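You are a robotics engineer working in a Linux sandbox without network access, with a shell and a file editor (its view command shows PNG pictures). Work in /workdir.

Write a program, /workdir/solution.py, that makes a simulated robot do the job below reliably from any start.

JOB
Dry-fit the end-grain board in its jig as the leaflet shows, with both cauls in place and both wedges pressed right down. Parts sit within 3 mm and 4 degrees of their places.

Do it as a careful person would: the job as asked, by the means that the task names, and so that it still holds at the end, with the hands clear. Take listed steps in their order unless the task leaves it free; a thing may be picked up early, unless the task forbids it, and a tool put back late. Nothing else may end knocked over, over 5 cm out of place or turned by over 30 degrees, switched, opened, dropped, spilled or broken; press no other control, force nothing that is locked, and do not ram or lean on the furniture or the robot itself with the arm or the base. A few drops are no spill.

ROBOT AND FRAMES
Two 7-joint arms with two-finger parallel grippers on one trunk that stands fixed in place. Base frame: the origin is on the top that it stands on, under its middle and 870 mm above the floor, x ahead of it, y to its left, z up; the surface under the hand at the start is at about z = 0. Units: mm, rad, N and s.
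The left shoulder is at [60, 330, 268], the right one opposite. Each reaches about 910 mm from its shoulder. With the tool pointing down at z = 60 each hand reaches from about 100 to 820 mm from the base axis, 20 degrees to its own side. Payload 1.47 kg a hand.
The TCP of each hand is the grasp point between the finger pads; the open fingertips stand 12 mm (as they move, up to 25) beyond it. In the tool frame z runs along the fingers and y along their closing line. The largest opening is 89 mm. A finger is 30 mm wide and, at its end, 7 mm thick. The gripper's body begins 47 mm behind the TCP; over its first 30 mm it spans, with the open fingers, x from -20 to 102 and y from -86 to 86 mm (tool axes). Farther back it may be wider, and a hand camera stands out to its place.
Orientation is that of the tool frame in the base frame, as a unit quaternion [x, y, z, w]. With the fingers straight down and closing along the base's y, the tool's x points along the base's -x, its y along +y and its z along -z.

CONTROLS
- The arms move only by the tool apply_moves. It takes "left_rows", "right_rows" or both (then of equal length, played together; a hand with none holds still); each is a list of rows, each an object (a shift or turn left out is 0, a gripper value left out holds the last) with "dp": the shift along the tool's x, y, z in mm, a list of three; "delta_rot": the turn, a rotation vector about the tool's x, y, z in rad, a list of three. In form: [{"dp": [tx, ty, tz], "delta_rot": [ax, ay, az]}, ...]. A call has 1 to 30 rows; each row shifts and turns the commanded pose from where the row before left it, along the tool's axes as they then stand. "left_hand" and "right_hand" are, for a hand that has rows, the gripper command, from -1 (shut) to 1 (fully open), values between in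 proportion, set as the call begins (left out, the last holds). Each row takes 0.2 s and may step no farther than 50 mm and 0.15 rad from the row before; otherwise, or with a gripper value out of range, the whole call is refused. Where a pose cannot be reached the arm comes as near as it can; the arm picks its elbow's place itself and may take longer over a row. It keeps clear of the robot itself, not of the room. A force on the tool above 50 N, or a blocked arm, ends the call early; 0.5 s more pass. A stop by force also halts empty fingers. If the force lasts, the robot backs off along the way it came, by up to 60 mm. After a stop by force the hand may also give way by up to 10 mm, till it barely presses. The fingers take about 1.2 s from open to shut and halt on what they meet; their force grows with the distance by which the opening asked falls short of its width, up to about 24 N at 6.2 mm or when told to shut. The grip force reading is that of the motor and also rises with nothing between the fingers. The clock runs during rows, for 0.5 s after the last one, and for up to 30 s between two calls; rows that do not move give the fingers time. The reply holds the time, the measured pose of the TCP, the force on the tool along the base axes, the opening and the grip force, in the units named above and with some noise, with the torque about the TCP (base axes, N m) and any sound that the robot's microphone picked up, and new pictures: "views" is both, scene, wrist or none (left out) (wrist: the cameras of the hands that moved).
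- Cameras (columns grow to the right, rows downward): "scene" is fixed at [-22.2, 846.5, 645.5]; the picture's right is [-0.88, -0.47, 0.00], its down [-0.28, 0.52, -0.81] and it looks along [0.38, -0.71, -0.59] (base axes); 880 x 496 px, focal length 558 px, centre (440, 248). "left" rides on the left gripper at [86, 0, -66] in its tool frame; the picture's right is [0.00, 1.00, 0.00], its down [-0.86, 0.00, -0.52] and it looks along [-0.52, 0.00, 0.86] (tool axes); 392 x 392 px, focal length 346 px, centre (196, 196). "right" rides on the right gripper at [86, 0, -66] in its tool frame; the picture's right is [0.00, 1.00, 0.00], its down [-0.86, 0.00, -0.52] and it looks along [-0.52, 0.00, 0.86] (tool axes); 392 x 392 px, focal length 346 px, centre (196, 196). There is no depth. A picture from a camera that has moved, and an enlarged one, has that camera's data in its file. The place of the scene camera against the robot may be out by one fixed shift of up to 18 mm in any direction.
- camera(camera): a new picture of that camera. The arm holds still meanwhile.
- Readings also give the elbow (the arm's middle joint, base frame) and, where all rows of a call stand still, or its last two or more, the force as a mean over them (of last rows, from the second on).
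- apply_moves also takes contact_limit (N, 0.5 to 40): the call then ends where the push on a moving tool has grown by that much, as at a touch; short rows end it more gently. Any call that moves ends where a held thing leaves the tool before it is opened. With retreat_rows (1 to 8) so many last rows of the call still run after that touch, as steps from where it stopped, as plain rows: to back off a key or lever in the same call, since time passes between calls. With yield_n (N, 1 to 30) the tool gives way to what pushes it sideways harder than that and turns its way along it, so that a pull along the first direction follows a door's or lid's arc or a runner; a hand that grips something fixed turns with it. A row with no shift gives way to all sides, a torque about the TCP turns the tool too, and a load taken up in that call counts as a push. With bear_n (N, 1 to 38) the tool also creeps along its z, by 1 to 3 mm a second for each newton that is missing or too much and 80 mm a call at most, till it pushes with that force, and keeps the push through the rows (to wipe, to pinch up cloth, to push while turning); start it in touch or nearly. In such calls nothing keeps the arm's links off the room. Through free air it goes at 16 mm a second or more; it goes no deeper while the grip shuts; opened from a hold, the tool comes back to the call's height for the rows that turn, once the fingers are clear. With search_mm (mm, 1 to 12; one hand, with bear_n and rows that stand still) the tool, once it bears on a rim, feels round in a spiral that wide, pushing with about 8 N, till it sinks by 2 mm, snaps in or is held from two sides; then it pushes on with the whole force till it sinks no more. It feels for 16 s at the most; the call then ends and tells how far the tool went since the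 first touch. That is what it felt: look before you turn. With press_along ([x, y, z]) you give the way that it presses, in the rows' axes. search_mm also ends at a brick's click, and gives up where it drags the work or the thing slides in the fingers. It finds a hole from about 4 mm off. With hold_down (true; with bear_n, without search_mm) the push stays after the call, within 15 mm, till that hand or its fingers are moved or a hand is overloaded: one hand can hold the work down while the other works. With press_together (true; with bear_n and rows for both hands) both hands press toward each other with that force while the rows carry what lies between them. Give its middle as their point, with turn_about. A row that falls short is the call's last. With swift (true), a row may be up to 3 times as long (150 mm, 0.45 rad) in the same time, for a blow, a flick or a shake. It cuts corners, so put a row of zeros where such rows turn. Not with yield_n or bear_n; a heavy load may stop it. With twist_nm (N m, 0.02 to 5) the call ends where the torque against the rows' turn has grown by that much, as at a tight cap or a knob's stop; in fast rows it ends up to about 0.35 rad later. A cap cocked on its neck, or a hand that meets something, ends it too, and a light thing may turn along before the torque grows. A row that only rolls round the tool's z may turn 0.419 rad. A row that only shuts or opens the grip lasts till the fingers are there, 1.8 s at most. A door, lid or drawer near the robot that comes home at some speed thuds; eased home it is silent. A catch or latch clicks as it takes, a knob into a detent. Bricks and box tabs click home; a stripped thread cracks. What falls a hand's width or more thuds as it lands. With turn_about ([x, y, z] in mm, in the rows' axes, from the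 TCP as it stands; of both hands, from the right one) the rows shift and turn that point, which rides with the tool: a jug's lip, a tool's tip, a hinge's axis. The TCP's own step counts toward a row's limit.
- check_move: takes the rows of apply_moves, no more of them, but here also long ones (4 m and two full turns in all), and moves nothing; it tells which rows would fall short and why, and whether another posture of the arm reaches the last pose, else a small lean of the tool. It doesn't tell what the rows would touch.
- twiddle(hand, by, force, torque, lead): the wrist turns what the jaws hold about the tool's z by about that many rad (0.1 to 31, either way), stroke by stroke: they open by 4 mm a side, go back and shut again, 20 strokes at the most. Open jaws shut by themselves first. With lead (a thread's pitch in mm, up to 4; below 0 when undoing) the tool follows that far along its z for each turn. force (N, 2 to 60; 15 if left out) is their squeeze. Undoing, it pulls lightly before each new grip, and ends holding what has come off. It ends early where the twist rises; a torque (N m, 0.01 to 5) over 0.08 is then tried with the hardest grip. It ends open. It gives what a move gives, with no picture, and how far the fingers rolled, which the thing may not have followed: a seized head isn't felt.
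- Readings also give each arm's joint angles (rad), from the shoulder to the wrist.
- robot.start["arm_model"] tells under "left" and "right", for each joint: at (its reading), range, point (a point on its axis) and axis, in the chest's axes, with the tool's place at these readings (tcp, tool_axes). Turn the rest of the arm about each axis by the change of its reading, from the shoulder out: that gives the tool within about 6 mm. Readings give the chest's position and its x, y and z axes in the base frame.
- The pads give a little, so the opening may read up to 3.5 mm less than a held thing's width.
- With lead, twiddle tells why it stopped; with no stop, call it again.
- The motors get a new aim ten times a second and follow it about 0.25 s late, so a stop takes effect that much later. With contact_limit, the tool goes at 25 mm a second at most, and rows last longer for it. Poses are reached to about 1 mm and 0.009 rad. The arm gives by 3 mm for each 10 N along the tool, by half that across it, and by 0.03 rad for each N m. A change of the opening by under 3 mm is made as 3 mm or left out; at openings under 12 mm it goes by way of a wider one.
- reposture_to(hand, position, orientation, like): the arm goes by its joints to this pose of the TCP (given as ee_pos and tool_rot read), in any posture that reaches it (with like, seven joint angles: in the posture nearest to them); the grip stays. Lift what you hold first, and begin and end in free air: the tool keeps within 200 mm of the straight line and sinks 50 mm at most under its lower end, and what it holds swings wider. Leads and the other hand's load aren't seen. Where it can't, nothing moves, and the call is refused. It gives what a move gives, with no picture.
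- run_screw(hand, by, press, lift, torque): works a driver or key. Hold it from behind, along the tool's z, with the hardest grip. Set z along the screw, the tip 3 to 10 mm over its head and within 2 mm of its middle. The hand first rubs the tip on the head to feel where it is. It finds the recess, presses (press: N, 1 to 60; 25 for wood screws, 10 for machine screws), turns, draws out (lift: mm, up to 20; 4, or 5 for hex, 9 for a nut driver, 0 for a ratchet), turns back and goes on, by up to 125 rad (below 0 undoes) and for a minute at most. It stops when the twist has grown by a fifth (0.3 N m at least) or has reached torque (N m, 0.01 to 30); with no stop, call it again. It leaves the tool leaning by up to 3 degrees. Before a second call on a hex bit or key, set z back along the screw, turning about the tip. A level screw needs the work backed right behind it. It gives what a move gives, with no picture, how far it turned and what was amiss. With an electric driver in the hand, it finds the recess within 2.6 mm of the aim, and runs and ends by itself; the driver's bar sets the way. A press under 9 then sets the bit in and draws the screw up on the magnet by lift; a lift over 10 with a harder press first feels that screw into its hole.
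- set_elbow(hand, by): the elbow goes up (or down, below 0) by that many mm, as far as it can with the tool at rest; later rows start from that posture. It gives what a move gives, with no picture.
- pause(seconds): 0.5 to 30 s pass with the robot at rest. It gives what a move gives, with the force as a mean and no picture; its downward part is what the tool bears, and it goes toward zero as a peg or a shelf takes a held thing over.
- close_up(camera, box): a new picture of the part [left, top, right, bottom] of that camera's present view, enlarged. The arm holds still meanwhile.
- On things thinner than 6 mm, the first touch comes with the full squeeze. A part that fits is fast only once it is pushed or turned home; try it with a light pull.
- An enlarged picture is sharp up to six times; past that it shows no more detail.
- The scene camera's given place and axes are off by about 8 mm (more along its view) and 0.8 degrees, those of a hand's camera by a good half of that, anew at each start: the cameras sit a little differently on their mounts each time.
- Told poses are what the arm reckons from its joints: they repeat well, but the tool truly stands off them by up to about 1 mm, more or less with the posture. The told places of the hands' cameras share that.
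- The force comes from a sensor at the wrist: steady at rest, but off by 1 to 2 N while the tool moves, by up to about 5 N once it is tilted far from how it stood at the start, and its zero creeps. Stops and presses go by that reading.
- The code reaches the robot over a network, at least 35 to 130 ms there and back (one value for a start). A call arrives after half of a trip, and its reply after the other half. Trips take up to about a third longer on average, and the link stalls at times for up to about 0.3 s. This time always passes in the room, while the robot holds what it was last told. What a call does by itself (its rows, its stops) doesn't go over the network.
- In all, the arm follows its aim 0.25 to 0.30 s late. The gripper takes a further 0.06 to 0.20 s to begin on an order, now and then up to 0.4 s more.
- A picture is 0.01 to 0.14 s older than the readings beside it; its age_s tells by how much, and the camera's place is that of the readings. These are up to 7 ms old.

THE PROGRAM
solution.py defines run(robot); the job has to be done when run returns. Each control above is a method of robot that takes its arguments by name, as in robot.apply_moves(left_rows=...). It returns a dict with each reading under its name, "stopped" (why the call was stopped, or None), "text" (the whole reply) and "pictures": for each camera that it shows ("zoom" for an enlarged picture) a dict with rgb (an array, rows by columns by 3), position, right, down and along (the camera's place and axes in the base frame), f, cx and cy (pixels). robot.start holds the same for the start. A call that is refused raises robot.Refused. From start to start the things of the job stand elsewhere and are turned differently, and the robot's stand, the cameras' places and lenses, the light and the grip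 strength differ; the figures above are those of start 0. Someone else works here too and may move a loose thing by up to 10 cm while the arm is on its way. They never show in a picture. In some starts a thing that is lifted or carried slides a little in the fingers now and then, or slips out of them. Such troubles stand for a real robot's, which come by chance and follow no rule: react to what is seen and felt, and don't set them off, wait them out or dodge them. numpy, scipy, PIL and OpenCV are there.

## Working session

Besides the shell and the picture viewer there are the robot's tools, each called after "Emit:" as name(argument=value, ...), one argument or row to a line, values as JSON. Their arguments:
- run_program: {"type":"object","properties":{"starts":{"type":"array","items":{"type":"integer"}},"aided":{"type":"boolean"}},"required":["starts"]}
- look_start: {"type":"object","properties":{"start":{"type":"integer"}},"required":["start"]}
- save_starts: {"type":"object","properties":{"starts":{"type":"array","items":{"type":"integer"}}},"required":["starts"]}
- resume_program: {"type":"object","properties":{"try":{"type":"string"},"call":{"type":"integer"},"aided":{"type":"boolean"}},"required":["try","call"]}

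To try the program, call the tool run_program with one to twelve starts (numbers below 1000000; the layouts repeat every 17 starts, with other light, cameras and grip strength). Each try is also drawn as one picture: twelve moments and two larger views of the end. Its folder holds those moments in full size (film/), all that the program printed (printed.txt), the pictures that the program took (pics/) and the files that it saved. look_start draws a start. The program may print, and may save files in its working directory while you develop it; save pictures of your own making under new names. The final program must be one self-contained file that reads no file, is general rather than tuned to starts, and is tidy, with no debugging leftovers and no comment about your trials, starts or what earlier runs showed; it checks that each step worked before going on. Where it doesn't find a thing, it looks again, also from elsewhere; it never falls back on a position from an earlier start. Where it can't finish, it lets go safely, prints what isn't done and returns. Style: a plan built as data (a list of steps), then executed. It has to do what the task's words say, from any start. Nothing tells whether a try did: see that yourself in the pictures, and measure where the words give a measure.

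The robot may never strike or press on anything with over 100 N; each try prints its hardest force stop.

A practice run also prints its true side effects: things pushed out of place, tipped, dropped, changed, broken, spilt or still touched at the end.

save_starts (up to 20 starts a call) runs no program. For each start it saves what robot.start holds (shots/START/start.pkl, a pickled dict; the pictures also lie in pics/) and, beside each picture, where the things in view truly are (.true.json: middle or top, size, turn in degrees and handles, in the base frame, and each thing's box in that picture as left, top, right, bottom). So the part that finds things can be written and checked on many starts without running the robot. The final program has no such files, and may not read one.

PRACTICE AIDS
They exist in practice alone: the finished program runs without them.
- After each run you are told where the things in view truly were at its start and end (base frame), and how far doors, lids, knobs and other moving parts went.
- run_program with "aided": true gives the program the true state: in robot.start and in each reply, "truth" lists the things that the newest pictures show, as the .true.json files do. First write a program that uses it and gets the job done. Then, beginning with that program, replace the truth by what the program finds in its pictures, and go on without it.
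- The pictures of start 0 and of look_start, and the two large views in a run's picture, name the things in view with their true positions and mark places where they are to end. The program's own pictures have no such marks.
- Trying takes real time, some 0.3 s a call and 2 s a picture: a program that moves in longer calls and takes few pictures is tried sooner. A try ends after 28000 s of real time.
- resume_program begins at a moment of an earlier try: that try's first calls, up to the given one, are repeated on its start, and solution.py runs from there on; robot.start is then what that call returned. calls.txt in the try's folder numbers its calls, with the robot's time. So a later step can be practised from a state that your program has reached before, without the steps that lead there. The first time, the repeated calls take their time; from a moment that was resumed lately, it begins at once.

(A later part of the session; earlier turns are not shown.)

View /workdir/pics/ov0.png

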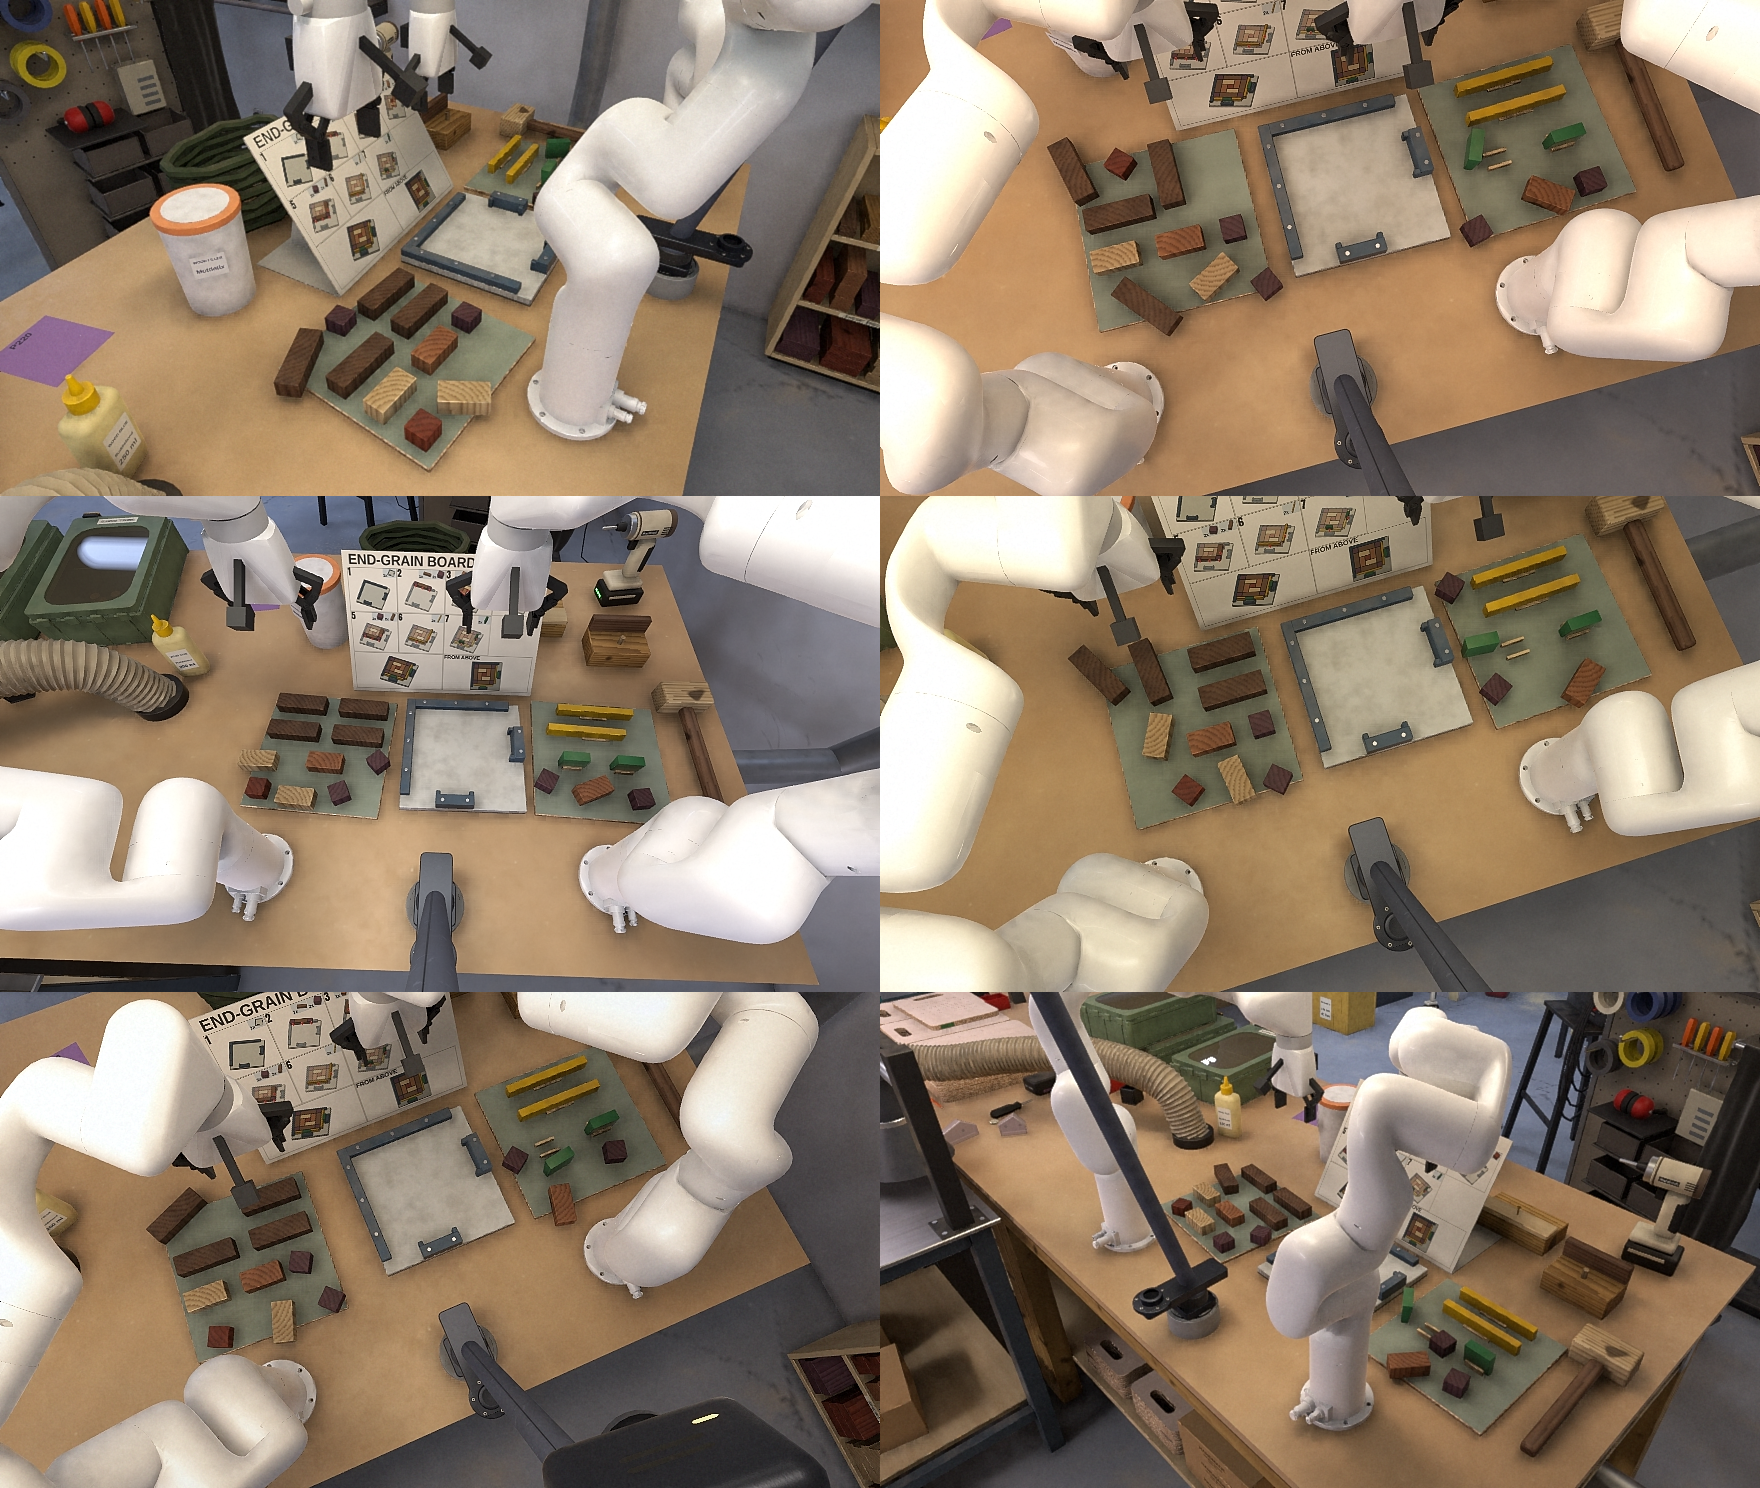

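View /workdir/pics/ov1.png

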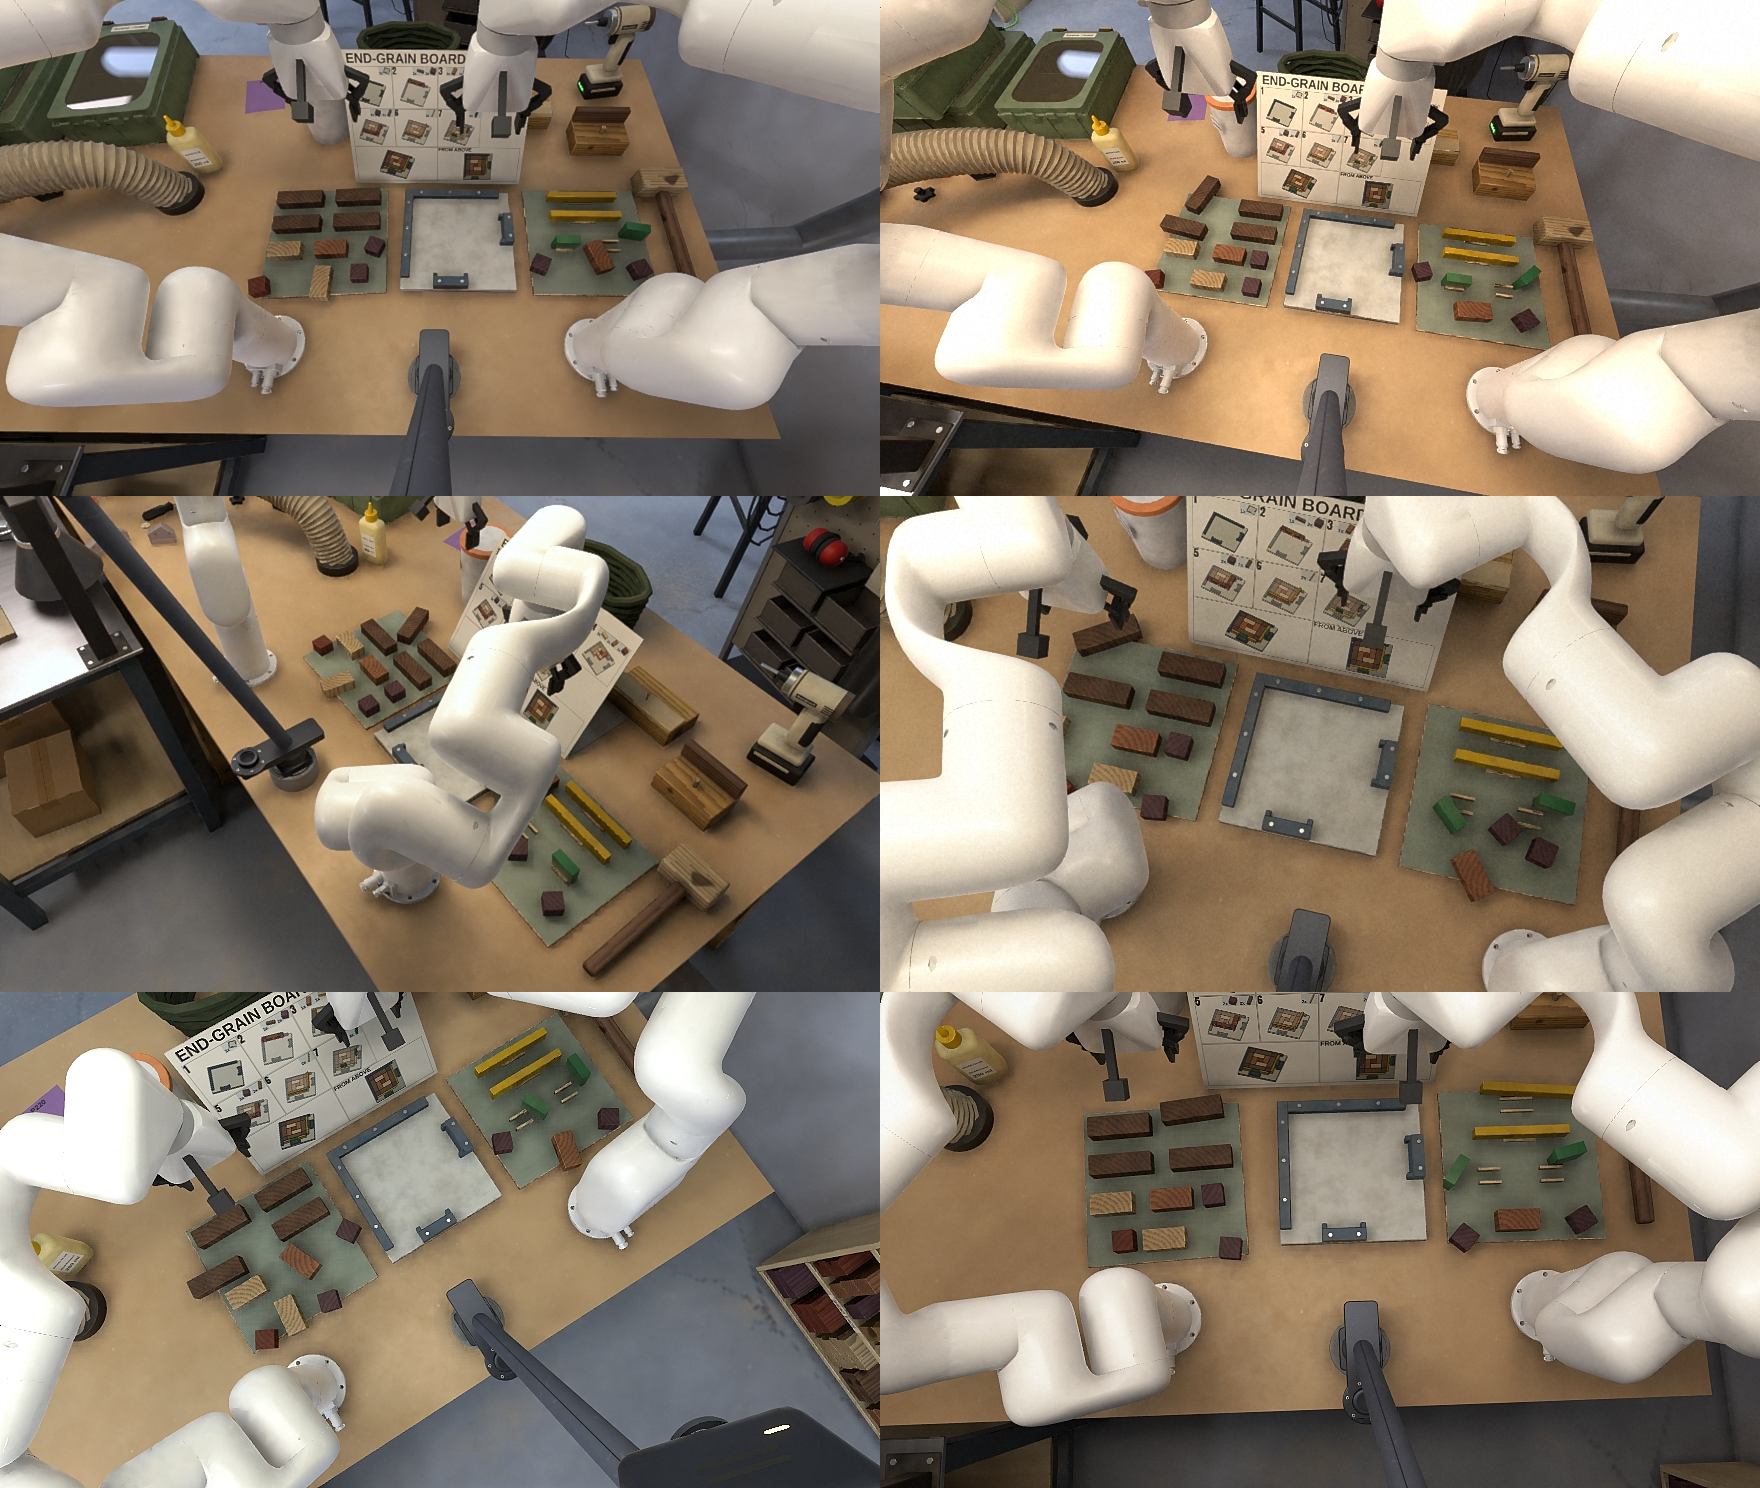

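View /workdir/pics/ov2.png

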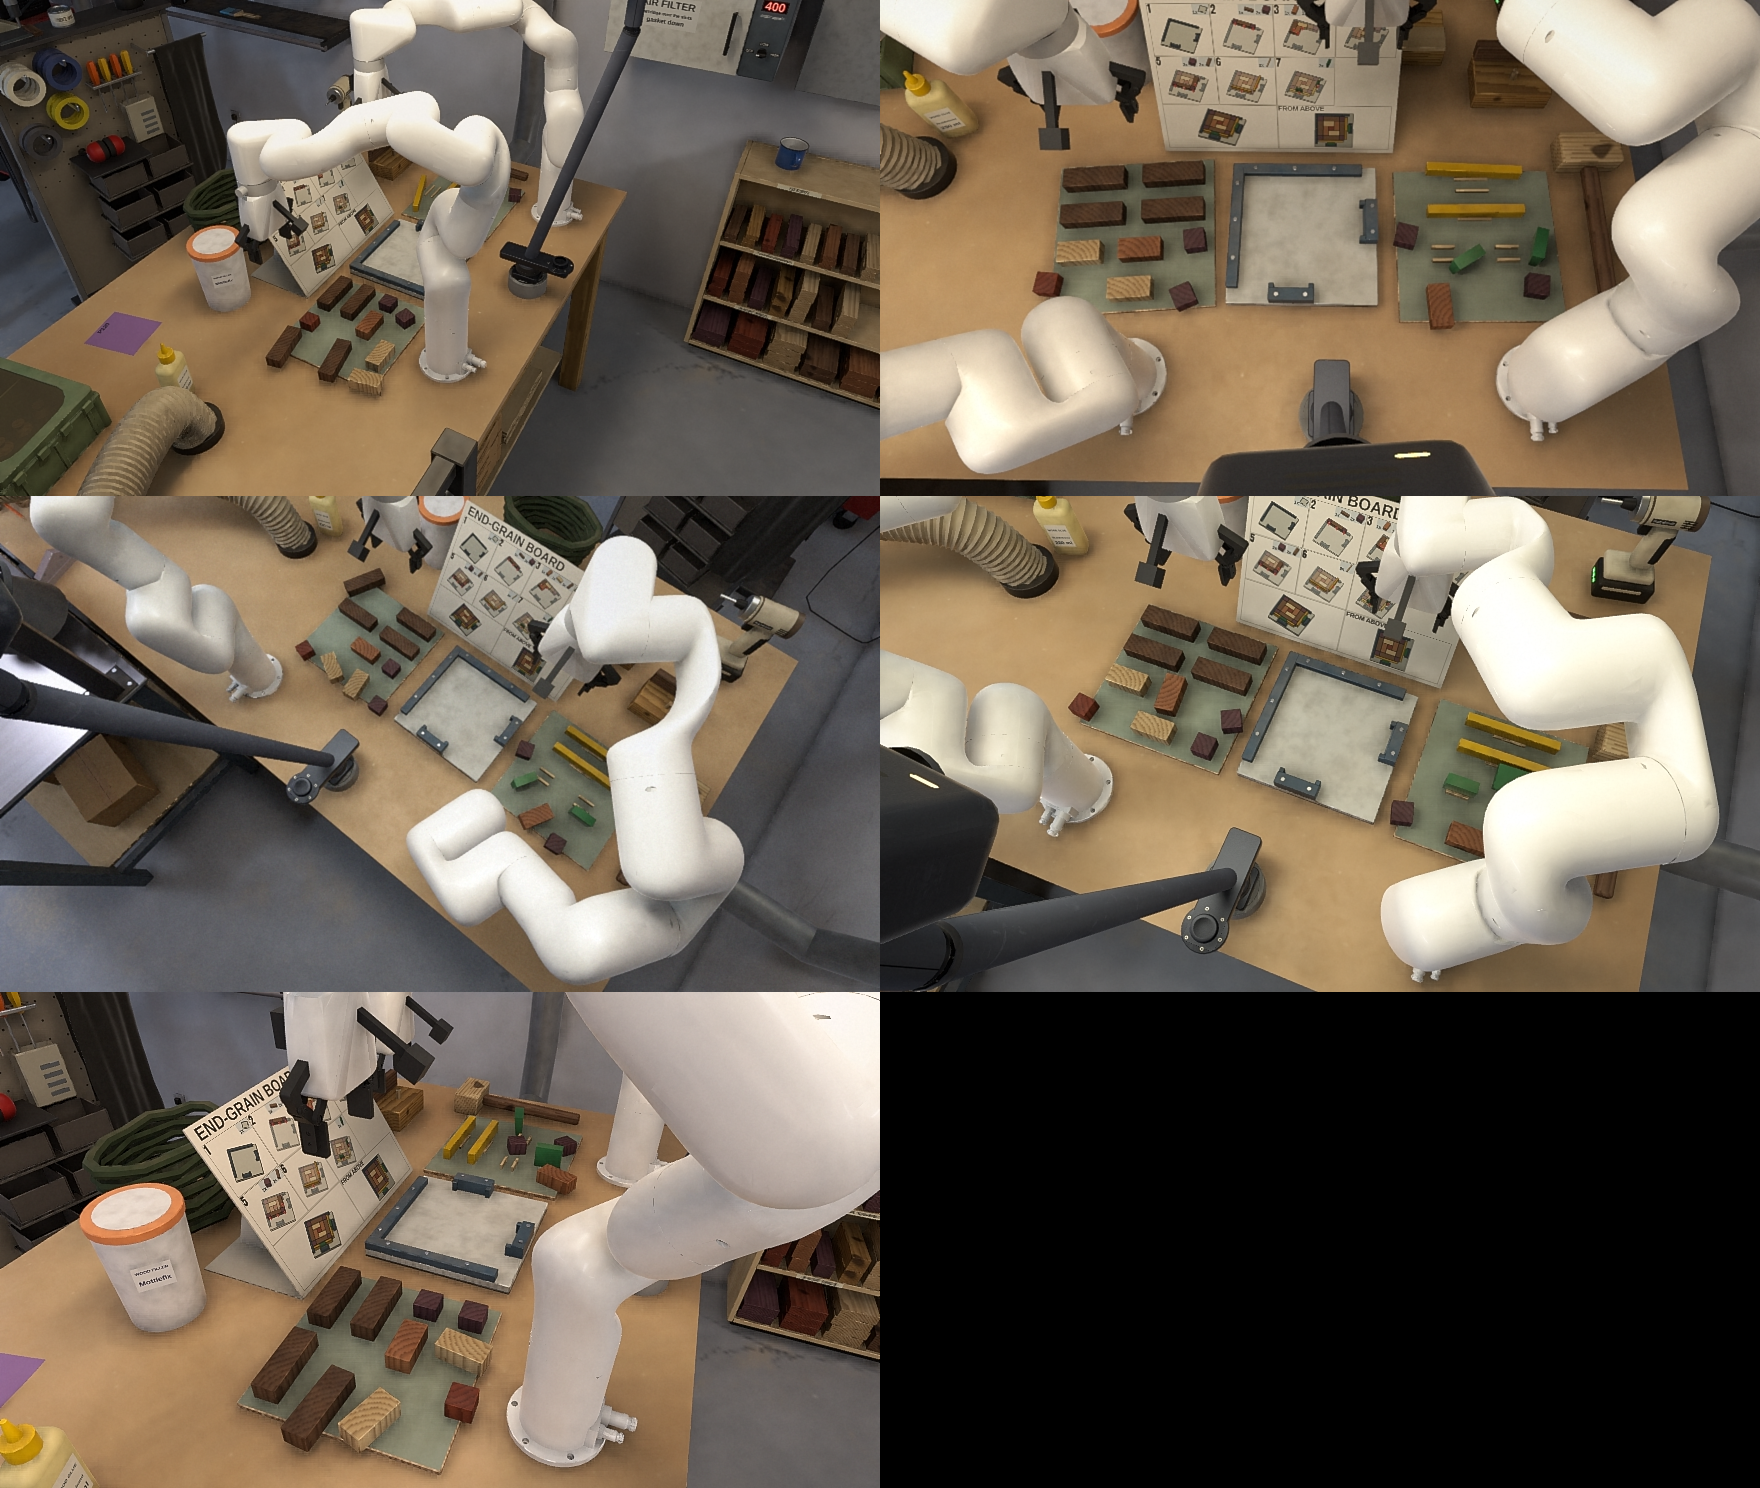

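```bash
cd /workdir; cat > lsall.py <<'E'
import json,pickle
for s in range(17):
    d=pickle.load(open(f'shots/{s}/start.pkl','rb'))
    t=json.load(open(f'shots/{s}/pics/000_scene.true.json'))['things']
    print('==',s,d['left_ee_pos'],d['right_ee_pos'],d['chest position'],d['left_joint angles'],d['right_joint angles'],[round(d['pictures'][k]['f']) for k in ('scene','left','right')], d['pictures']['left']['rgb'].shape, d['pictures']['left']['position']-d['left_ee_pos'], d['pictures']['left']['along'])
    print('; '.join(f"{x['name'][:4]} {int(x['centre'][0])},{int(x['centre'][1])},{int(x['centre'][2])} y{int(x['yaw'])}"+(f" T{x['tilt']}" if x['tilt'] else '') for x in sorted(t,key=lambda x:x['name'])))
E
python3 lsall.py
```

```text
== 0 [373.2, 377.4, 345.9] [463.1, 6.8, 259.4] [0.0, 0.2, 268.0] [-0.761, -0.618, 0.428, 2.196, 0.244, 1.524, 2.724] [0.515, 0.168, 0.197, 1.751, -0.037, 1.223, -2.423] [558, 346, 346] (392, 392, 3) [-86.6   0.1  65.6] [ 0.5158  0.     -0.8566]
cher 266,355,23 y-97; clam 296,-215,32 y1; clam 317,-341,32 y124; leaf 572,100,133 y-90; mapl 279,457,23 y-97; mapl 189,413,23 y-154; pada 212,483,23 y-97; purp 427,372,23 y92; purp 270,-117,23 y-49; purp 256,270,23 y-97; tape 370,-255,22 y-90; tape 426,-279,22 y-90; waln 428,468,23 y111; waln 346,430,23 y-97; waln 398,283,23 y-97; waln 329,291,23 y-97
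== 1 [445.7, 125.9, 287.9] [364.9, -143.4, 339.8] [0.1, -0.1, 267.9] [0.71, -0.148, -0.209, 2.026, -0.031, 1.258, -2.628] [1.044, -0.449, -0.384, 2.117, -0.168, 1.449, -2.426] [678, 346, 346] (392, 392, 3) [-86.7   0.2  65.2] [ 0.5174 -0.0025 -0.8558]
cher 280,190,23 y-90; cher 207,-395,23 y-127; clam 308,-301,32 y-114; mapl 280,293,23 y-90; mapl 211,150,23 y121; pada 433,258,23 y-45; purp 180,74,23 y25; purp 179,-266,23 y-166; purp 280,105,23 y-90; purp 211,-468,23 y-87; tape 368,-394,22 y-87; tape 423,-391,22 y-87; waln 440,335,23 y15; waln 350,275,23 y-90; waln 397,189,23 y1; waln 193,261,23 y-139
== 2 [382.2, 260.9, 316.7] [382.0, -86.9, 319.0] [0.0, -0.2, 267.9] [1.391, -0.853, -0.782, 2.222, -0.56, 1.597, -2.346] [0.789, -0.258, -0.124, 2.047, -0.031, 1.351, -2.466] [395, 346, 346] (392, 392, 3) [-86.3   0.2  65.5] [ 0.5154  0.0012 -0.857 ]
cher 273,238,23 y-94; cher 230,-313,23 y-67; clam 291,-280,32 y177; mapl 273,377,23 y90; mapl 193,283,23 y-95; pada 211,363,23 y-94; purp 206,199,23 y-155; purp 247,-221,23 y61; purp 278,128,23 y44; purp 214,-408,23 y98; tape 369,-319,22 y-94; tape 423,-347,22 y-93; waln 418,314,23 y-94; waln 348,318,23 y-94; waln 409,174,23 y-94; waln 339,179,23 y-94
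== 3 [413.0, 208.6, 313.0] [412.3, -211.1, 314.3] [0.1, 0.1, 268.0] [0.66, -0.375, -0.274, 2.154, -0.101, 1.351, -2.716] [1.382, -0.593, -0.808, 2.136, -0.415, 1.449, -2.419] [662, 346, 346] (392, 392, 3) [-86.4   0.1  65.1] [ 5.184e-01 -2.000e-04 -8.552e-01]
cher 280,190,23 y-90; cher 191,-419,23 y129; clam 302,-277,32 y-5; mapl 310,271,23 y155; mapl 203,168,23 y8; pada 210,247,23 y127; purp 185,105,23 y48; purp 224,-279,23 y31; purp 280,105,23 y-90; purp 416,-267,23 y40; tape 363,-395,22 y-88; tape 417,-392,22 y-88; waln 442,341,23 y29; waln 422,258,23 y7; waln 420,135,23 y-90; waln 350,135,23 y-90
== 4 [342.8, 189.7, 348.2] [458.5, -64.1, 276.7] [-0.0, -0.1, 267.9] [1.201, -0.658, -0.506, 2.187, -0.302, 1.553, -2.347] [0.522, 0.003, 0.068, 1.897, 0.0, 1.241, -2.553] [605, 346, 346] (392, 392, 3) [-86.4  -0.4  65.3] [ 0.5166  0.     -0.8563]
cher 267,284,23 y-93; cher 177,-269,23 y166; clam 254,-296,32 y9; mapl 272,387,23 y-93; mapl 176,276,23 y163; pada 195,388,23 y67; purp 180,185,23 y-135; purp 291,-226,23 y36; purp 265,212,23 y-118; purp 232,-406,23 y73; tape 370,-355,22 y-90; tape 425,-355,22 y-90; waln 437,392,23 y115; waln 341,366,23 y-93; waln 405,223,23 y-93; waln 335,226,23 y-93
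== 5 [428.8, 173.5, 247.4] [436.3, -154.7, 260.9] [0.1, -0.1, 267.8] [0.675, -0.25, -0.251, 2.238, -0.068, 1.147, -2.684] [1.454, -0.346, -0.906, 2.15, -0.288, 1.223, -2.463] [681, 346, 346] (392, 392, 3) [-86.2  -0.1  65.3] [ 5.169e-01  2.000e-04 -8.560e-01]
cher 259,217,23 y-95; cher 196,-373,23 y142; clam 307,-277,32 y-53; mapl 268,319,23 y-95; mapl 190,238,23 y-95; pada 194,314,23 y-159; purp 181,139,23 y-95; purp 281,-384,23 y-96; purp 256,102,23 y-161; purp 223,-458,23 y-78; tape 370,-405,22 y-90; tape 425,-405,22 y-90; waln 406,288,23 y-95; waln 347,344,23 y-113; waln 393,149,23 y-95; waln 323,155,23 y-95
== 6 [419.9, 194.9, 288.1] [380.8, -91.8, 301.4] [0.0, -0.0, 267.9] [1.367, -0.51, -0.824, 2.176, -0.377, 1.344, -2.442] [0.808, -0.272, -0.148, 2.108, -0.042, 1.304, -2.466] [352, 346, 346] (392, 392, 3) [-86.4  -0.1  65.3] [ 5.190e-01  1.000e-04 -8.548e-01]
cher 275,239,23 y-87; cher 261,-368,23 y17; clam 290,-295,32 y180; mapl 268,342,23 y-87; mapl 192,248,23 y0; pada 182,382,23 y107; purp 216,169,23 y3; purp 241,-234,23 y156; purp 282,141,23 y70; purp 231,-453,23 y18; tape 370,-355,22 y-90; tape 425,-355,22 y-90; waln 409,333,23 y-87; waln 339,328,23 y-87; waln 418,193,23 y-87; waln 348,189,23 y-87
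== 7 [383.3, 259.5, 354.1] [390.3, -35.1, 310.3] [-0.1, -0.0, 268.0] [1.309, -0.754, -0.71, 2.115, -0.464, 1.639, -2.426] [0.665, -0.126, 0.059, 1.941, 0.007, 1.325, -2.419] [349, 346, 346] (392, 392, 3) [-86.7   0.2  65.2] [ 5.168e-01  1.000e-04 -8.561e-01]
cher 282,277,23 y-91; cher 230,-281,23 y95; clam 290,-245,32 y180; mapl 280,393,23 y-90; mapl 210,305,23 y-90; pada 194,429,23 y15; purp 210,205,23 y-90; purp 309,-171,23 y109; purp 280,205,23 y-90; purp 227,-391,23 y124; tape 370,-305,22 y-90; tape 425,-305,22 y-90; waln 445,396,23 y-15; waln 339,410,23 y83; waln 420,235,23 y-90; waln 350,235,23 y-90
== 8 [487.8, 90.9, 336.1] [345.6, -307.6, 354.1] [-0.0, 0.1, 267.8] [0.314, 0.038, 0.201, 1.686, -0.009, 1.417, -2.627] [0.998, -0.826, -0.553, 2.218, -0.403, 1.665, -2.576] [663, 346, 346] (392, 392, 3) [-86.1   0.1  65.4] [ 5.162e-01  5.000e-04 -8.565e-01]
cher 283,133,23 y-89; cher 381,-335,23 y175; clam 303,-318,32 y-154; mapl 281,236,23 y-89; mapl 192,144,23 y171; pada 228,274,23 y5; purp 214,47,23 y-89; purp 249,-422,23 y52; purp 284,48,23 y-89; purp 229,-543,23 y145; tape 370,-455,22 y-90; tape 425,-455,22 y-90; waln 442,203,23 y-152; waln 352,219,23 y-89; waln 424,80,23 y-89; waln 354,79,23 y-89
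== 9 [362.7, 361.5, 314.8] [462.6, -3.5, 303.5] [0.1, 0.1, 268.1] [-0.738, -0.689, 0.452, 2.321, 0.284, 1.463, 2.731] [0.457, 0.138, 0.243, 1.662, -0.035, 1.346, -2.436] [681, 346, 346] (392, 392, 3) [-86.6   0.   65.4] [ 5.188e-01 -3.000e-04 -8.550e-01]
cher 280,340,23 y-90; cher 184,-228,23 y37; clam 267,-177,32 y-45; mapl 258,480,23 y-5; mapl 210,355,23 y-90; pada 178,438,23 y147; purp 180,280,23 y-82; purp 266,-268,23 y52; purp 286,270,23 y-2; purp 242,-329,23 y-104; tape 370,-255,22 y-90; tape 425,-255,22 y-90; waln 450,442,23 y-57; waln 350,425,23 y-90; waln 420,285,23 y-90; waln 350,285,23 y-90
== 10 [405.6, 222.0, 299.4] [507.3, -98.3, 252.3] [0.1, 0.1, 268.0] [1.435, -0.688, -0.846, 2.196, -0.499, 1.459, -2.365] [0.11, 0.106, 0.386, 1.854, -0.044, 1.19, -2.63] [554, 346, 346] (392, 392, 3) [-86.4   0.   65.1] [ 5.165e-01 -7.000e-04 -8.563e-01]
cher 278,227,23 y22; cher 189,-334,23 y165; clam 296,-326,32 y114; mapl 280,343,23 y-90; mapl 198,293,23 y175; pada 183,355,23 y62; purp 182,218,23 y-14; purp 271,-234,23 y158; purp 280,118,23 y32; purp 200,-443,23 y-123; tape 370,-355,22 y-90; tape 425,-355,22 y-90; waln 420,325,23 y-90; waln 336,377,23 y87; waln 420,185,23 y-90; waln 350,185,23 y-90
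== 11 [414.8, 306.3, 289.3] [388.5, -47.9, 318.5] [0.2, 0.1, 268.0] [1.346, -0.841, -0.908, 2.224, -0.63, 1.531, -2.48] [0.634, -0.159, 0.072, 1.951, 0.01, 1.347, -2.442] [641, 346, 346] (392, 392, 3) [-86.4   0.2  65.1] [ 0.5167 -0.0028 -0.8561]
cher 267,314,23 y-87; cher 210,-285,23 y-90; clam 297,-180,32 y55; mapl 261,417,23 y-87; mapl 196,326,23 y-87; pada 195,396,23 y5; purp 177,214,23 y84; purp 182,-190,23 y138; purp 272,243,23 y-174; purp 207,-397,23 y-60; tape 370,-305,22 y-90; tape 448,-325,22 y85; waln 402,407,23 y-87; waln 332,403,23 y-87; waln 429,279,23 y-83; waln 340,263,23 y-87
== 12 [421.9, 446.6, 293.9] [462.2, -25.1, 353.7] [-0.0, -0.0, 267.9] [-0.703, -0.356, 0.335, 2.187, 0.119, 1.293, 2.721] [0.473, 0.099, 0.188, 1.564, -0.019, 1.48, -2.478] [681, 346, 346] (392, 392, 3) [-86.3   0.   65.3] [ 5.180e-01  2.000e-04 -8.554e-01]
cher 270,332,23 y-89; fill 660,400,92 y-130; firs 305,347,5 y-89; leaf 572,100,133 y-90; mapl 180,481,23 y-169; mapl 193,403,23 y90; pada 404,391,23 y2; purp 205,272,23 y-19; purp 271,247,23 y-89; purp 187,-339,23 y-161; tape 370,-255,22 y-90; tape 449,-216,22 y111; waln 407,484,23 y101; waln 278,462,23 y-79; waln 410,278,23 y-89; waln 340,277,23 y-89
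== 13 [343.7, 309.9, 355.0] [461.4, -35.6, 352.4] [-0.0, -0.0, 267.9] [0.984, -0.836, -0.55, 2.224, -0.396, 1.665, -2.585] [0.492, 0.072, 0.148, 1.602, -0.012, 1.47, -2.499] [640, 346, 346] (392, 392, 3) [-86.6   0.1  65.4] [ 0.5175 -0.0025 -0.8557]
cher 274,329,23 y-85; cher 180,-179,23 y4; clam 257,-227,32 y-147; mapl 266,431,23 y-85; mapl 203,338,23 y-85; pada 209,478,23 y176; purp 191,248,23 y116; purp 304,-126,23 y-104; purp 291,237,23 y9; purp 216,-343,23 y-9; tape 353,-250,22 y-89; tape 432,-251,22 y-92; waln 407,424,23 y-85; waln 337,419,23 y-85; waln 418,285,23 y-85; waln 348,279,23 y-85
== 14 [378.4, 100.1, 327.2] [354.8, -297.4, 340.4] [0.0, 0.2, 268.0] [0.764, -0.295, -0.119, 2.056, -0.035, 1.379, -2.485] [1.246, -0.923, -0.672, 2.227, -0.525, 1.696, -2.416] [441, 346, 346] (392, 392, 3) [-82.3   0.2  58.9] [ 0.5164 -0.0011 -0.8564]
cher 280,154,23 y-89; cher 200,-432,23 y-30; clam 248,-364,32 y-121; mapl 191,187,23 y-118; mapl 192,108,23 y9; pada 184,275,23 y-16; purp 184,29,23 y3; purp 315,-322,23 y-73; purp 282,69,23 y-89; purp 176,-501,23 y-175; tape 370,-455,22 y-90; tape 425,-455,22 y-90; waln 437,295,23 y155; waln 349,240,23 y-89; waln 421,102,23 y-89; waln 351,100,23 y-89
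== 15 [352.0, 171.0, 340.9] [447.0, -120.2, 246.4] [0.2, 0.2, 268.1] [1.079, -0.557, -0.426, 2.175, -0.222, 1.485, -2.412] [0.63, -0.11, -0.127, 2.108, -0.016, 1.143, -2.632] [614, 346, 346] (392, 392, 3) [-86.4   0.   65.3] [ 5.163e-01 -1.000e-04 -8.564e-01]
cher 276,249,23 y-174; cher 210,-335,23 y-90; clam 290,-295,32 y180; clam 337,-375,19 y1 T73; mapl 276,336,23 y-90; mapl 205,249,23 y-90; pada 198,387,23 y83; purp 205,149,23 y-90; purp 213,-216,23 y-76; purp 267,123,23 y-153; tape 371,-355,22 y-90; tape 425,-355,22 y-90; waln 416,318,23 y-90; waln 346,318,23 y-90; waln 415,178,23 y-90; waln 345,178,23 y-90
== 16 [351.7, 300.9, 344.9] [460.9, -42.8, 258.9] [0.1, 0.0, 268.1] [0.613, -0.681, -0.344, 2.255, -0.215, 1.541, -2.794] [1.04, 0.066, -0.433, 1.88, 0.031, 1.203, -2.543] [584, 346, 346] (392, 392, 3) [-86.6   0.1  65.5] [ 5.164e-01  6.000e-04 -8.564e-01]
cher 279,303,23 y-88; cher 186,-210,23 y-21; clam 219,-278,32 y-86; mapl 271,428,23 y-109; mapl 203,283,23 y-7; pada 176,363,23 y94; purp 212,215,23 y-88; purp 297,-314,23 y27; purp 282,218,23 y-88; purp 199,-351,23 y-128; tape 370,-305,22 y-90; tape 425,-305,22 y-90; waln 416,393,23 y-88; waln 338,435,23 y-94; waln 421,253,23 y-88; waln 351,250,23 y-88
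```

Emit:
look_start(
  start=13,
)

```text
t: 0.0
left_ee_pos: [343.7, 309.9, 355.0]
left_tool_rot: [-0.001, 1.0, -0.002, 0.0]
left_force: [0.0, 0.0, 0.0]
left_torque: [0.0, 0.0, 0.0]
left_grip_width: 88.8
left_grip_force: 0.2
left_joint angles: [0.984, -0.836, -0.55, 2.224, -0.396, 1.665, -2.585]
left_elbow: [-20.8, 500.9, 498.1]
right_ee_pos: [461.4, -35.6, 352.4]
right_tool_rot: [0.0, 1.0, 0.0, 0.0]
right_force: [0.0, 0.0, 0.0]
right_torque: [0.0, 0.0, 0.0]
right_grip_width: 88.8
right_grip_force: 0.0
right_joint angles: [0.492, 0.072, 0.148, 1.602, -0.012, 1.47, -2.499]
right_elbow: [119.9, -289.0, 557.0]
chest position: [-0.0, -0.0, 267.9]
chest axes: [[1.0, 0.0, 0.0], [0.0, 1.0, 0.0], [0.0, 0.0, 1.0]]
pictures: runs/002_start13/pics/000_scene.png, runs/002_start13/pics/000_right.png, runs/002_start13/pics/000_left.png
```

View /workdir/runs/002_start13/pics/000_scene.png

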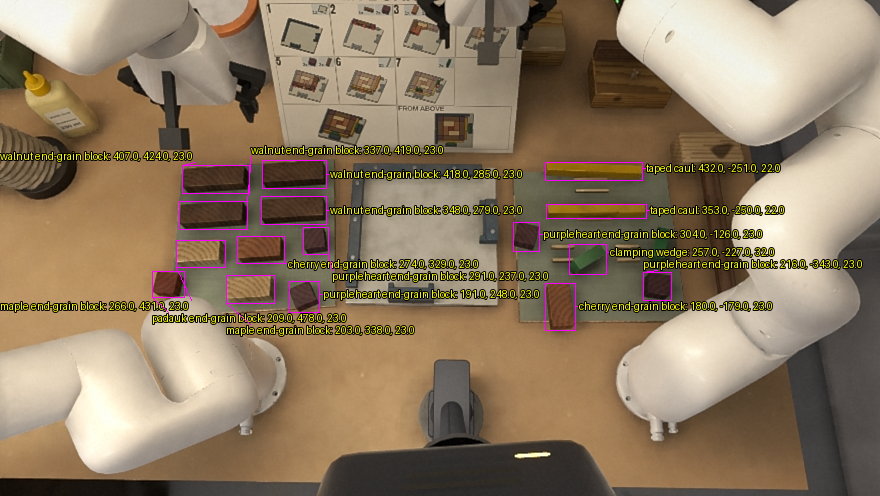

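```bash
cd /workdir; cat shots/12/pics/000_scene.true.json | python3 -c "
import json,sys
for t in json.load(sys.stdin)['things']: print(t)"; python3 -c "
import json,glob
names={}
for f in glob.glob('shots/*/pics/*.true.json'):
    d=json.load(open(f))
    for k in d: names.setdefault('KEY '+k,0)
    for t in d['things']:
        names.setdefault(t['name'],t)
for k,v in names.items(): print(k,v)
"
```

```text
{'name': 'purpleheart end-grain block', 'centre': [205.0, 272.0, 23.0], 'size': [36.0, 36.0, 28.0], 'yaw': -19.0, 'tilt': 0, 'foot_top_z': [9.0, 37.0], 'box': [395, 308, 416, 330]}
{'name': 'walnut end-grain block', 'centre': [407.0, 484.0, 23.0], 'size': [108.0, 36.0, 28.0], 'yaw': 101.0, 'tilt': 0, 'foot_top_z': [9.0, 37.0], 'box': [265, 325, 302, 369]}
{'name': 'walnut end-grain block', 'centre': [278.0, 462.0, 23.0], 'size': [108.0, 36.0, 28.0], 'yaw': -79.0, 'tilt': 0, 'foot_top_z': [9.0, 37.0], 'box': [317, 338, 352, 383]}
{'name': 'maple end-grain block', 'centre': [180.0, 481.0, 23.0], 'size': [72.0, 36.0, 28.0], 'yaw': -169.0, 'tilt': 0, 'foot_top_z': [9.0, 37.0], 'box': [348, 368, 384, 395]}
{'name': 'cherry end-grain block', 'centre': [270.0, 332.0, 23.0], 'size': [72.0, 36.0, 28.0], 'yaw': -89.0, 'tilt': 0, 'foot_top_z': [9.0, 37.0], 'box': [355, 310, 384, 341]}
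{'name': 'padauk end-grain block', 'centre': [404.0, 391.0, 23.0], 'size': [36.0, 36.0, 28.0], 'yaw': 2.0, 'tilt': 0, 'foot_top_z': [9.0, 37.0], 'box': [299, 311, 321, 333]}
{'name': 'maple end-grain block', 'centre': [193.0, 403.0, 23.0], 'size': [72.0, 36.0, 28.0], 'yaw': 90.0, 'tilt': 0, 'foot_top_z': [9.0, 37.0], 'box': [365, 340, 395, 373]}
{'name': 'walnut end-grain block', 'centre': [410.0, 278.0, 23.0], 'size': [108.0, 36.0, 28.0], 'yaw': -89.0, 'tilt': 0, 'foot_top_z': [9.0, 37.0], 'box': [316, 275, 353, 312]}
{'name': 'purpleheart end-grain block', 'centre': [271.0, 247.0, 23.0], 'size': [36.0, 36.0, 28.0], 'yaw': -89.0, 'tilt': 0, 'foot_top_z': [9.0, 37.0], 'box': [378, 294, 398, 314]}
{'name': 'walnut end-grain block', 'centre': [340.0, 277.0, 23.0], 'size': [108.0, 36.0, 28.0], 'yaw': -89.0, 'tilt': 0, 'foot_top_z': [9.0, 37.0], 'box': [340, 283, 376, 322]}
{'name': 'purpleheart end-grain block', 'centre': [187.0, -339.0, 23.0], 'size': [36.0, 36.0, 28.0], 'yaw': -161.0, 'tilt': 0, 'foot_top_z': [9.0, 37.0], 'box': [508, 188, 522, 203]}
{'name': 'taped caul', 'centre': [370.0, -255.0, 22.0], 'size': [168.0, 16.0, 26.0], 'yaw': -90.0, 'tilt': 0, 'foot_top_z': [9.0, 35.0], 'box': [445, 182, 461, 191]}
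{'name': 'taped caul', 'centre': [449.0, -216.0, 22.0], 'size': [168.0, 16.0, 26.0], 'yaw': 111.0, 'tilt': 0, 'foot_top_z': [9.0, 35.0], 'box': [413, 175, 427, 212]}
{'name': 'filler tub', 'centre': [660.0, 400.0, 92.0], 'size': [128.0, 128.0, 184.0], 'yaw': -130.0, 'tilt': 0, 'foot_top_z': [0.0, 184.0], 'box': [186, 225, 251, 312]}
{'name': 'leaflet', 'centre': [572.0, 100.0, 133.0], 'size': [420.0, 193.0, 265.0], 'yaw': -90.0, 'tilt': 0, 'foot_top_z': [0.0, 265.0], 'box': [250, 153, 394, 299]}
{'name': 'first end-grain parts board', 'centre': [305.0, 347.0, 5.0], 'size': [280.0, 280.0, 9.0], 'yaw': -89.0, 'tilt': 0, 'foot_top_z': [0.0, 9.0], 'box': [290, 283, 425, 381]}
KEY time_s 0
KEY things 0
purpleheart end-grain block {'name': 'purpleheart end-grain block', 'centre': [185.0, 105.0, 23.0], 'size': [36.0, 36.0, 28.0], 'yaw': 48.0, 'tilt': 0, 'foot_top_z': [9.0, 37.0], 'box': [383, 268, 413, 299]}
walnut end-grain block {'name': 'walnut end-grain block', 'centre': [442.0, 341.0, 23.0], 'size': [108.0, 36.0, 28.0], 'yaw': 29.0, 'tilt': 0, 'foot_top_z': [9.0, 37.0], 'box': [188, 148, 251, 210]}
maple end-grain block {'name': 'maple end-grain block', 'centre': [310.0, 271.0, 23.0], 'size': [72.0, 36.0, 28.0], 'yaw': 155.0, 'tilt': 0, 'foot_top_z': [9.0, 37.0], 'box': [262, 216, 296, 265]}
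cherry end-grain block {'name': 'cherry end-grain block', 'centre': [280.0, 190.0, 23.0], 'size': [72.0, 36.0, 28.0], 'yaw': -90.0, 'tilt': 0, 'foot_top_z': [9.0, 37.0], 'box': [306, 225, 357, 262]}
padauk end-grain block {'name': 'padauk end-grain block', 'centre': [210.0, 247.0, 23.0], 'size': [36.0, 36.0, 28.0], 'yaw': 127.0, 'tilt': 0, 'foot_top_z': [9.0, 37.0], 'box': [291, 278, 325, 311]}
taped caul {'name': 'taped caul', 'centre': [363.0, -395.0, 22.0], 'size': [168.0, 16.0, 26.0], 'yaw': -88.0, 'tilt': 0, 'foot_top_z': [9.0, 35.0], 'box': [602, 77, 701, 122]}
clamping wedge {'name': 'clamping wedge', 'centre': [302.0, -277.0, 32.0], 'size': [20.0, 54.0, 46.0], 'yaw': -5.0, 'tilt': 0, 'foot_top_z': [9.0, 55.0], 'box': [581, 135, 620, 162]}
leaflet {'name': 'leaflet', 'centre': [572.0, 100.0, 133.0], 'size': [420.0, 193.0, 265.0], 'yaw': -90.0, 'tilt': 0, 'foot_top_z': [0.0, 265.0], 'box': [243, 59, 454, 298]}
filler tub {'name': 'filler tub', 'centre': [660.0, 400.0, 92.0], 'size': [128.0, 128.0, 184.0], 'yaw': -130.0, 'tilt': 0, 'foot_top_z': [0.0, 184.0], 'box': [186, 225, 251, 312]}
first end-grain parts board {'name': 'first end-grain parts board', 'centre': [305.0, 347.0, 5.0], 'size': [280.0, 280.0, 9.0], 'yaw': -89.0, 'tilt': 0, 'foot_top_z': [0.0, 9.0], 'box': [290, 283, 425, 381]}
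```

```bash
cd /workdir; mkdir -p dev; cat > dev/base.py <<'E'
import math, pickle
import numpy as np, cv2
from scipy.spatial.transform import Rotation as Rot

def down(yaw=0.0, lean=0.0):
    R0=np.diag([-1.,1,-1])
    return Rot.from_euler('z',yaw).as_matrix()@R0@Rot.from_euler('y',lean).as_matrix()

class Rig:
    def __init__(s,robot):
        s.r=robot; s.last=robot.start; s.log=[]
    def pose(s,h):
        return np.array(s.last[h+'_ee_pos'],float), Rot.from_quat(s.last[h+'_tool_rot']).as_matrix()
    def rows(s,h,pts,step=40,turn=0.14):
        p,R=s.pose(h); out=[]
        for q,Q in pts:
            q=np.array(q,float)
            rv=Rot.from_matrix(R.T@Q).as_rotvec()
            n=max(1,math.ceil(np.linalg.norm(q-p)/step),math.ceil(np.linalg.norm(rv)/turn))
            d=(q-p)/n
            for i in range(n):
                out.append({'dp':(R.T@d).tolist(),'delta_rot':(rv/n).tolist()})
                R=R@Rot.from_rotvec(rv/n).as_matrix()
            p=q
        return out
    def go(s,h,*pts,step=40,**kw):
        rows=s.rows(h,pts,step)
        for i in range(0,len(rows),30):
            s.last=s.r.apply_moves(**{h+'_rows':rows[i:i+30]},**kw)
            if s.last['stopped']: print('STOP',s.last['stopped']); break
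        p,R=s.pose(h)
        print(h,'at',p,'err',np.round(p-pts[-1][0],1),np.round(Rot.from_matrix(R.T@pts[-1][1]).as_rotvec(),3),s.last[h+'_joint angles'],s.last['t'])
        return s.last
    def snap(s,cam,box=None):
        rep=s.r.camera(camera=cam) if box is None else s.r.close_up(camera=cam,box=box)
        s.log.append((cam,box,rep))
        return rep
    def save(s):
        pickle.dump(s.log,open('log.pkl','wb'))
E
cat dev/base.py > solution.py; cat >> solution.py <<'E'
def run(robot):
    import os
    print(os.getcwd(), os.listdir('.'))
    g=Rig(robot)
    print(robot.start.get('truth'))
    g.go('left',([300,330,330],down()))
    rep=g.go('right',([300,-330,330],down()))
    print(rep['text'])
    rep=g.snap('scene'); print(rep.keys(), rep['text'])
    rep=g.snap('scene',[335,45,545,205]); print(rep['text'], {k:(v if k!='rgb' else v.shape) for k,v in rep['pictures']['zoom'].items()})
    g.snap('scene',[390,195,540,325])
    g.snap('scene',[530,195,680,335])
    g.go('right',([370,-10,300],down(0,-0.45)))
    g.snap('right')
    for b in ([0,0,196,196],[196,0,392,196],[0,150,196,346],[196,150,392,346]):
        rep=g.snap('right',b); print({k:(v if k!='rgb' else v.shape) for k,v in rep['pictures']['zoom'].items()})
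    g.go('right',([280,-40,230],down(0,0.545)))
    g.snap('right')
    g.snap('right',[0,0,392,392])
    g.go('right',([280,-330,230],down(0,0.545)))
    rep=g.snap('right'); print(rep.get('truth'))
    g.snap('right',[0,0,392,392])
    g.go('left',([280,250,230],down(0,0.545)))
    g.snap('left')
    g.snap('left',[0,0,392,392])
    g.save()
E
```

```text
(no output)
```

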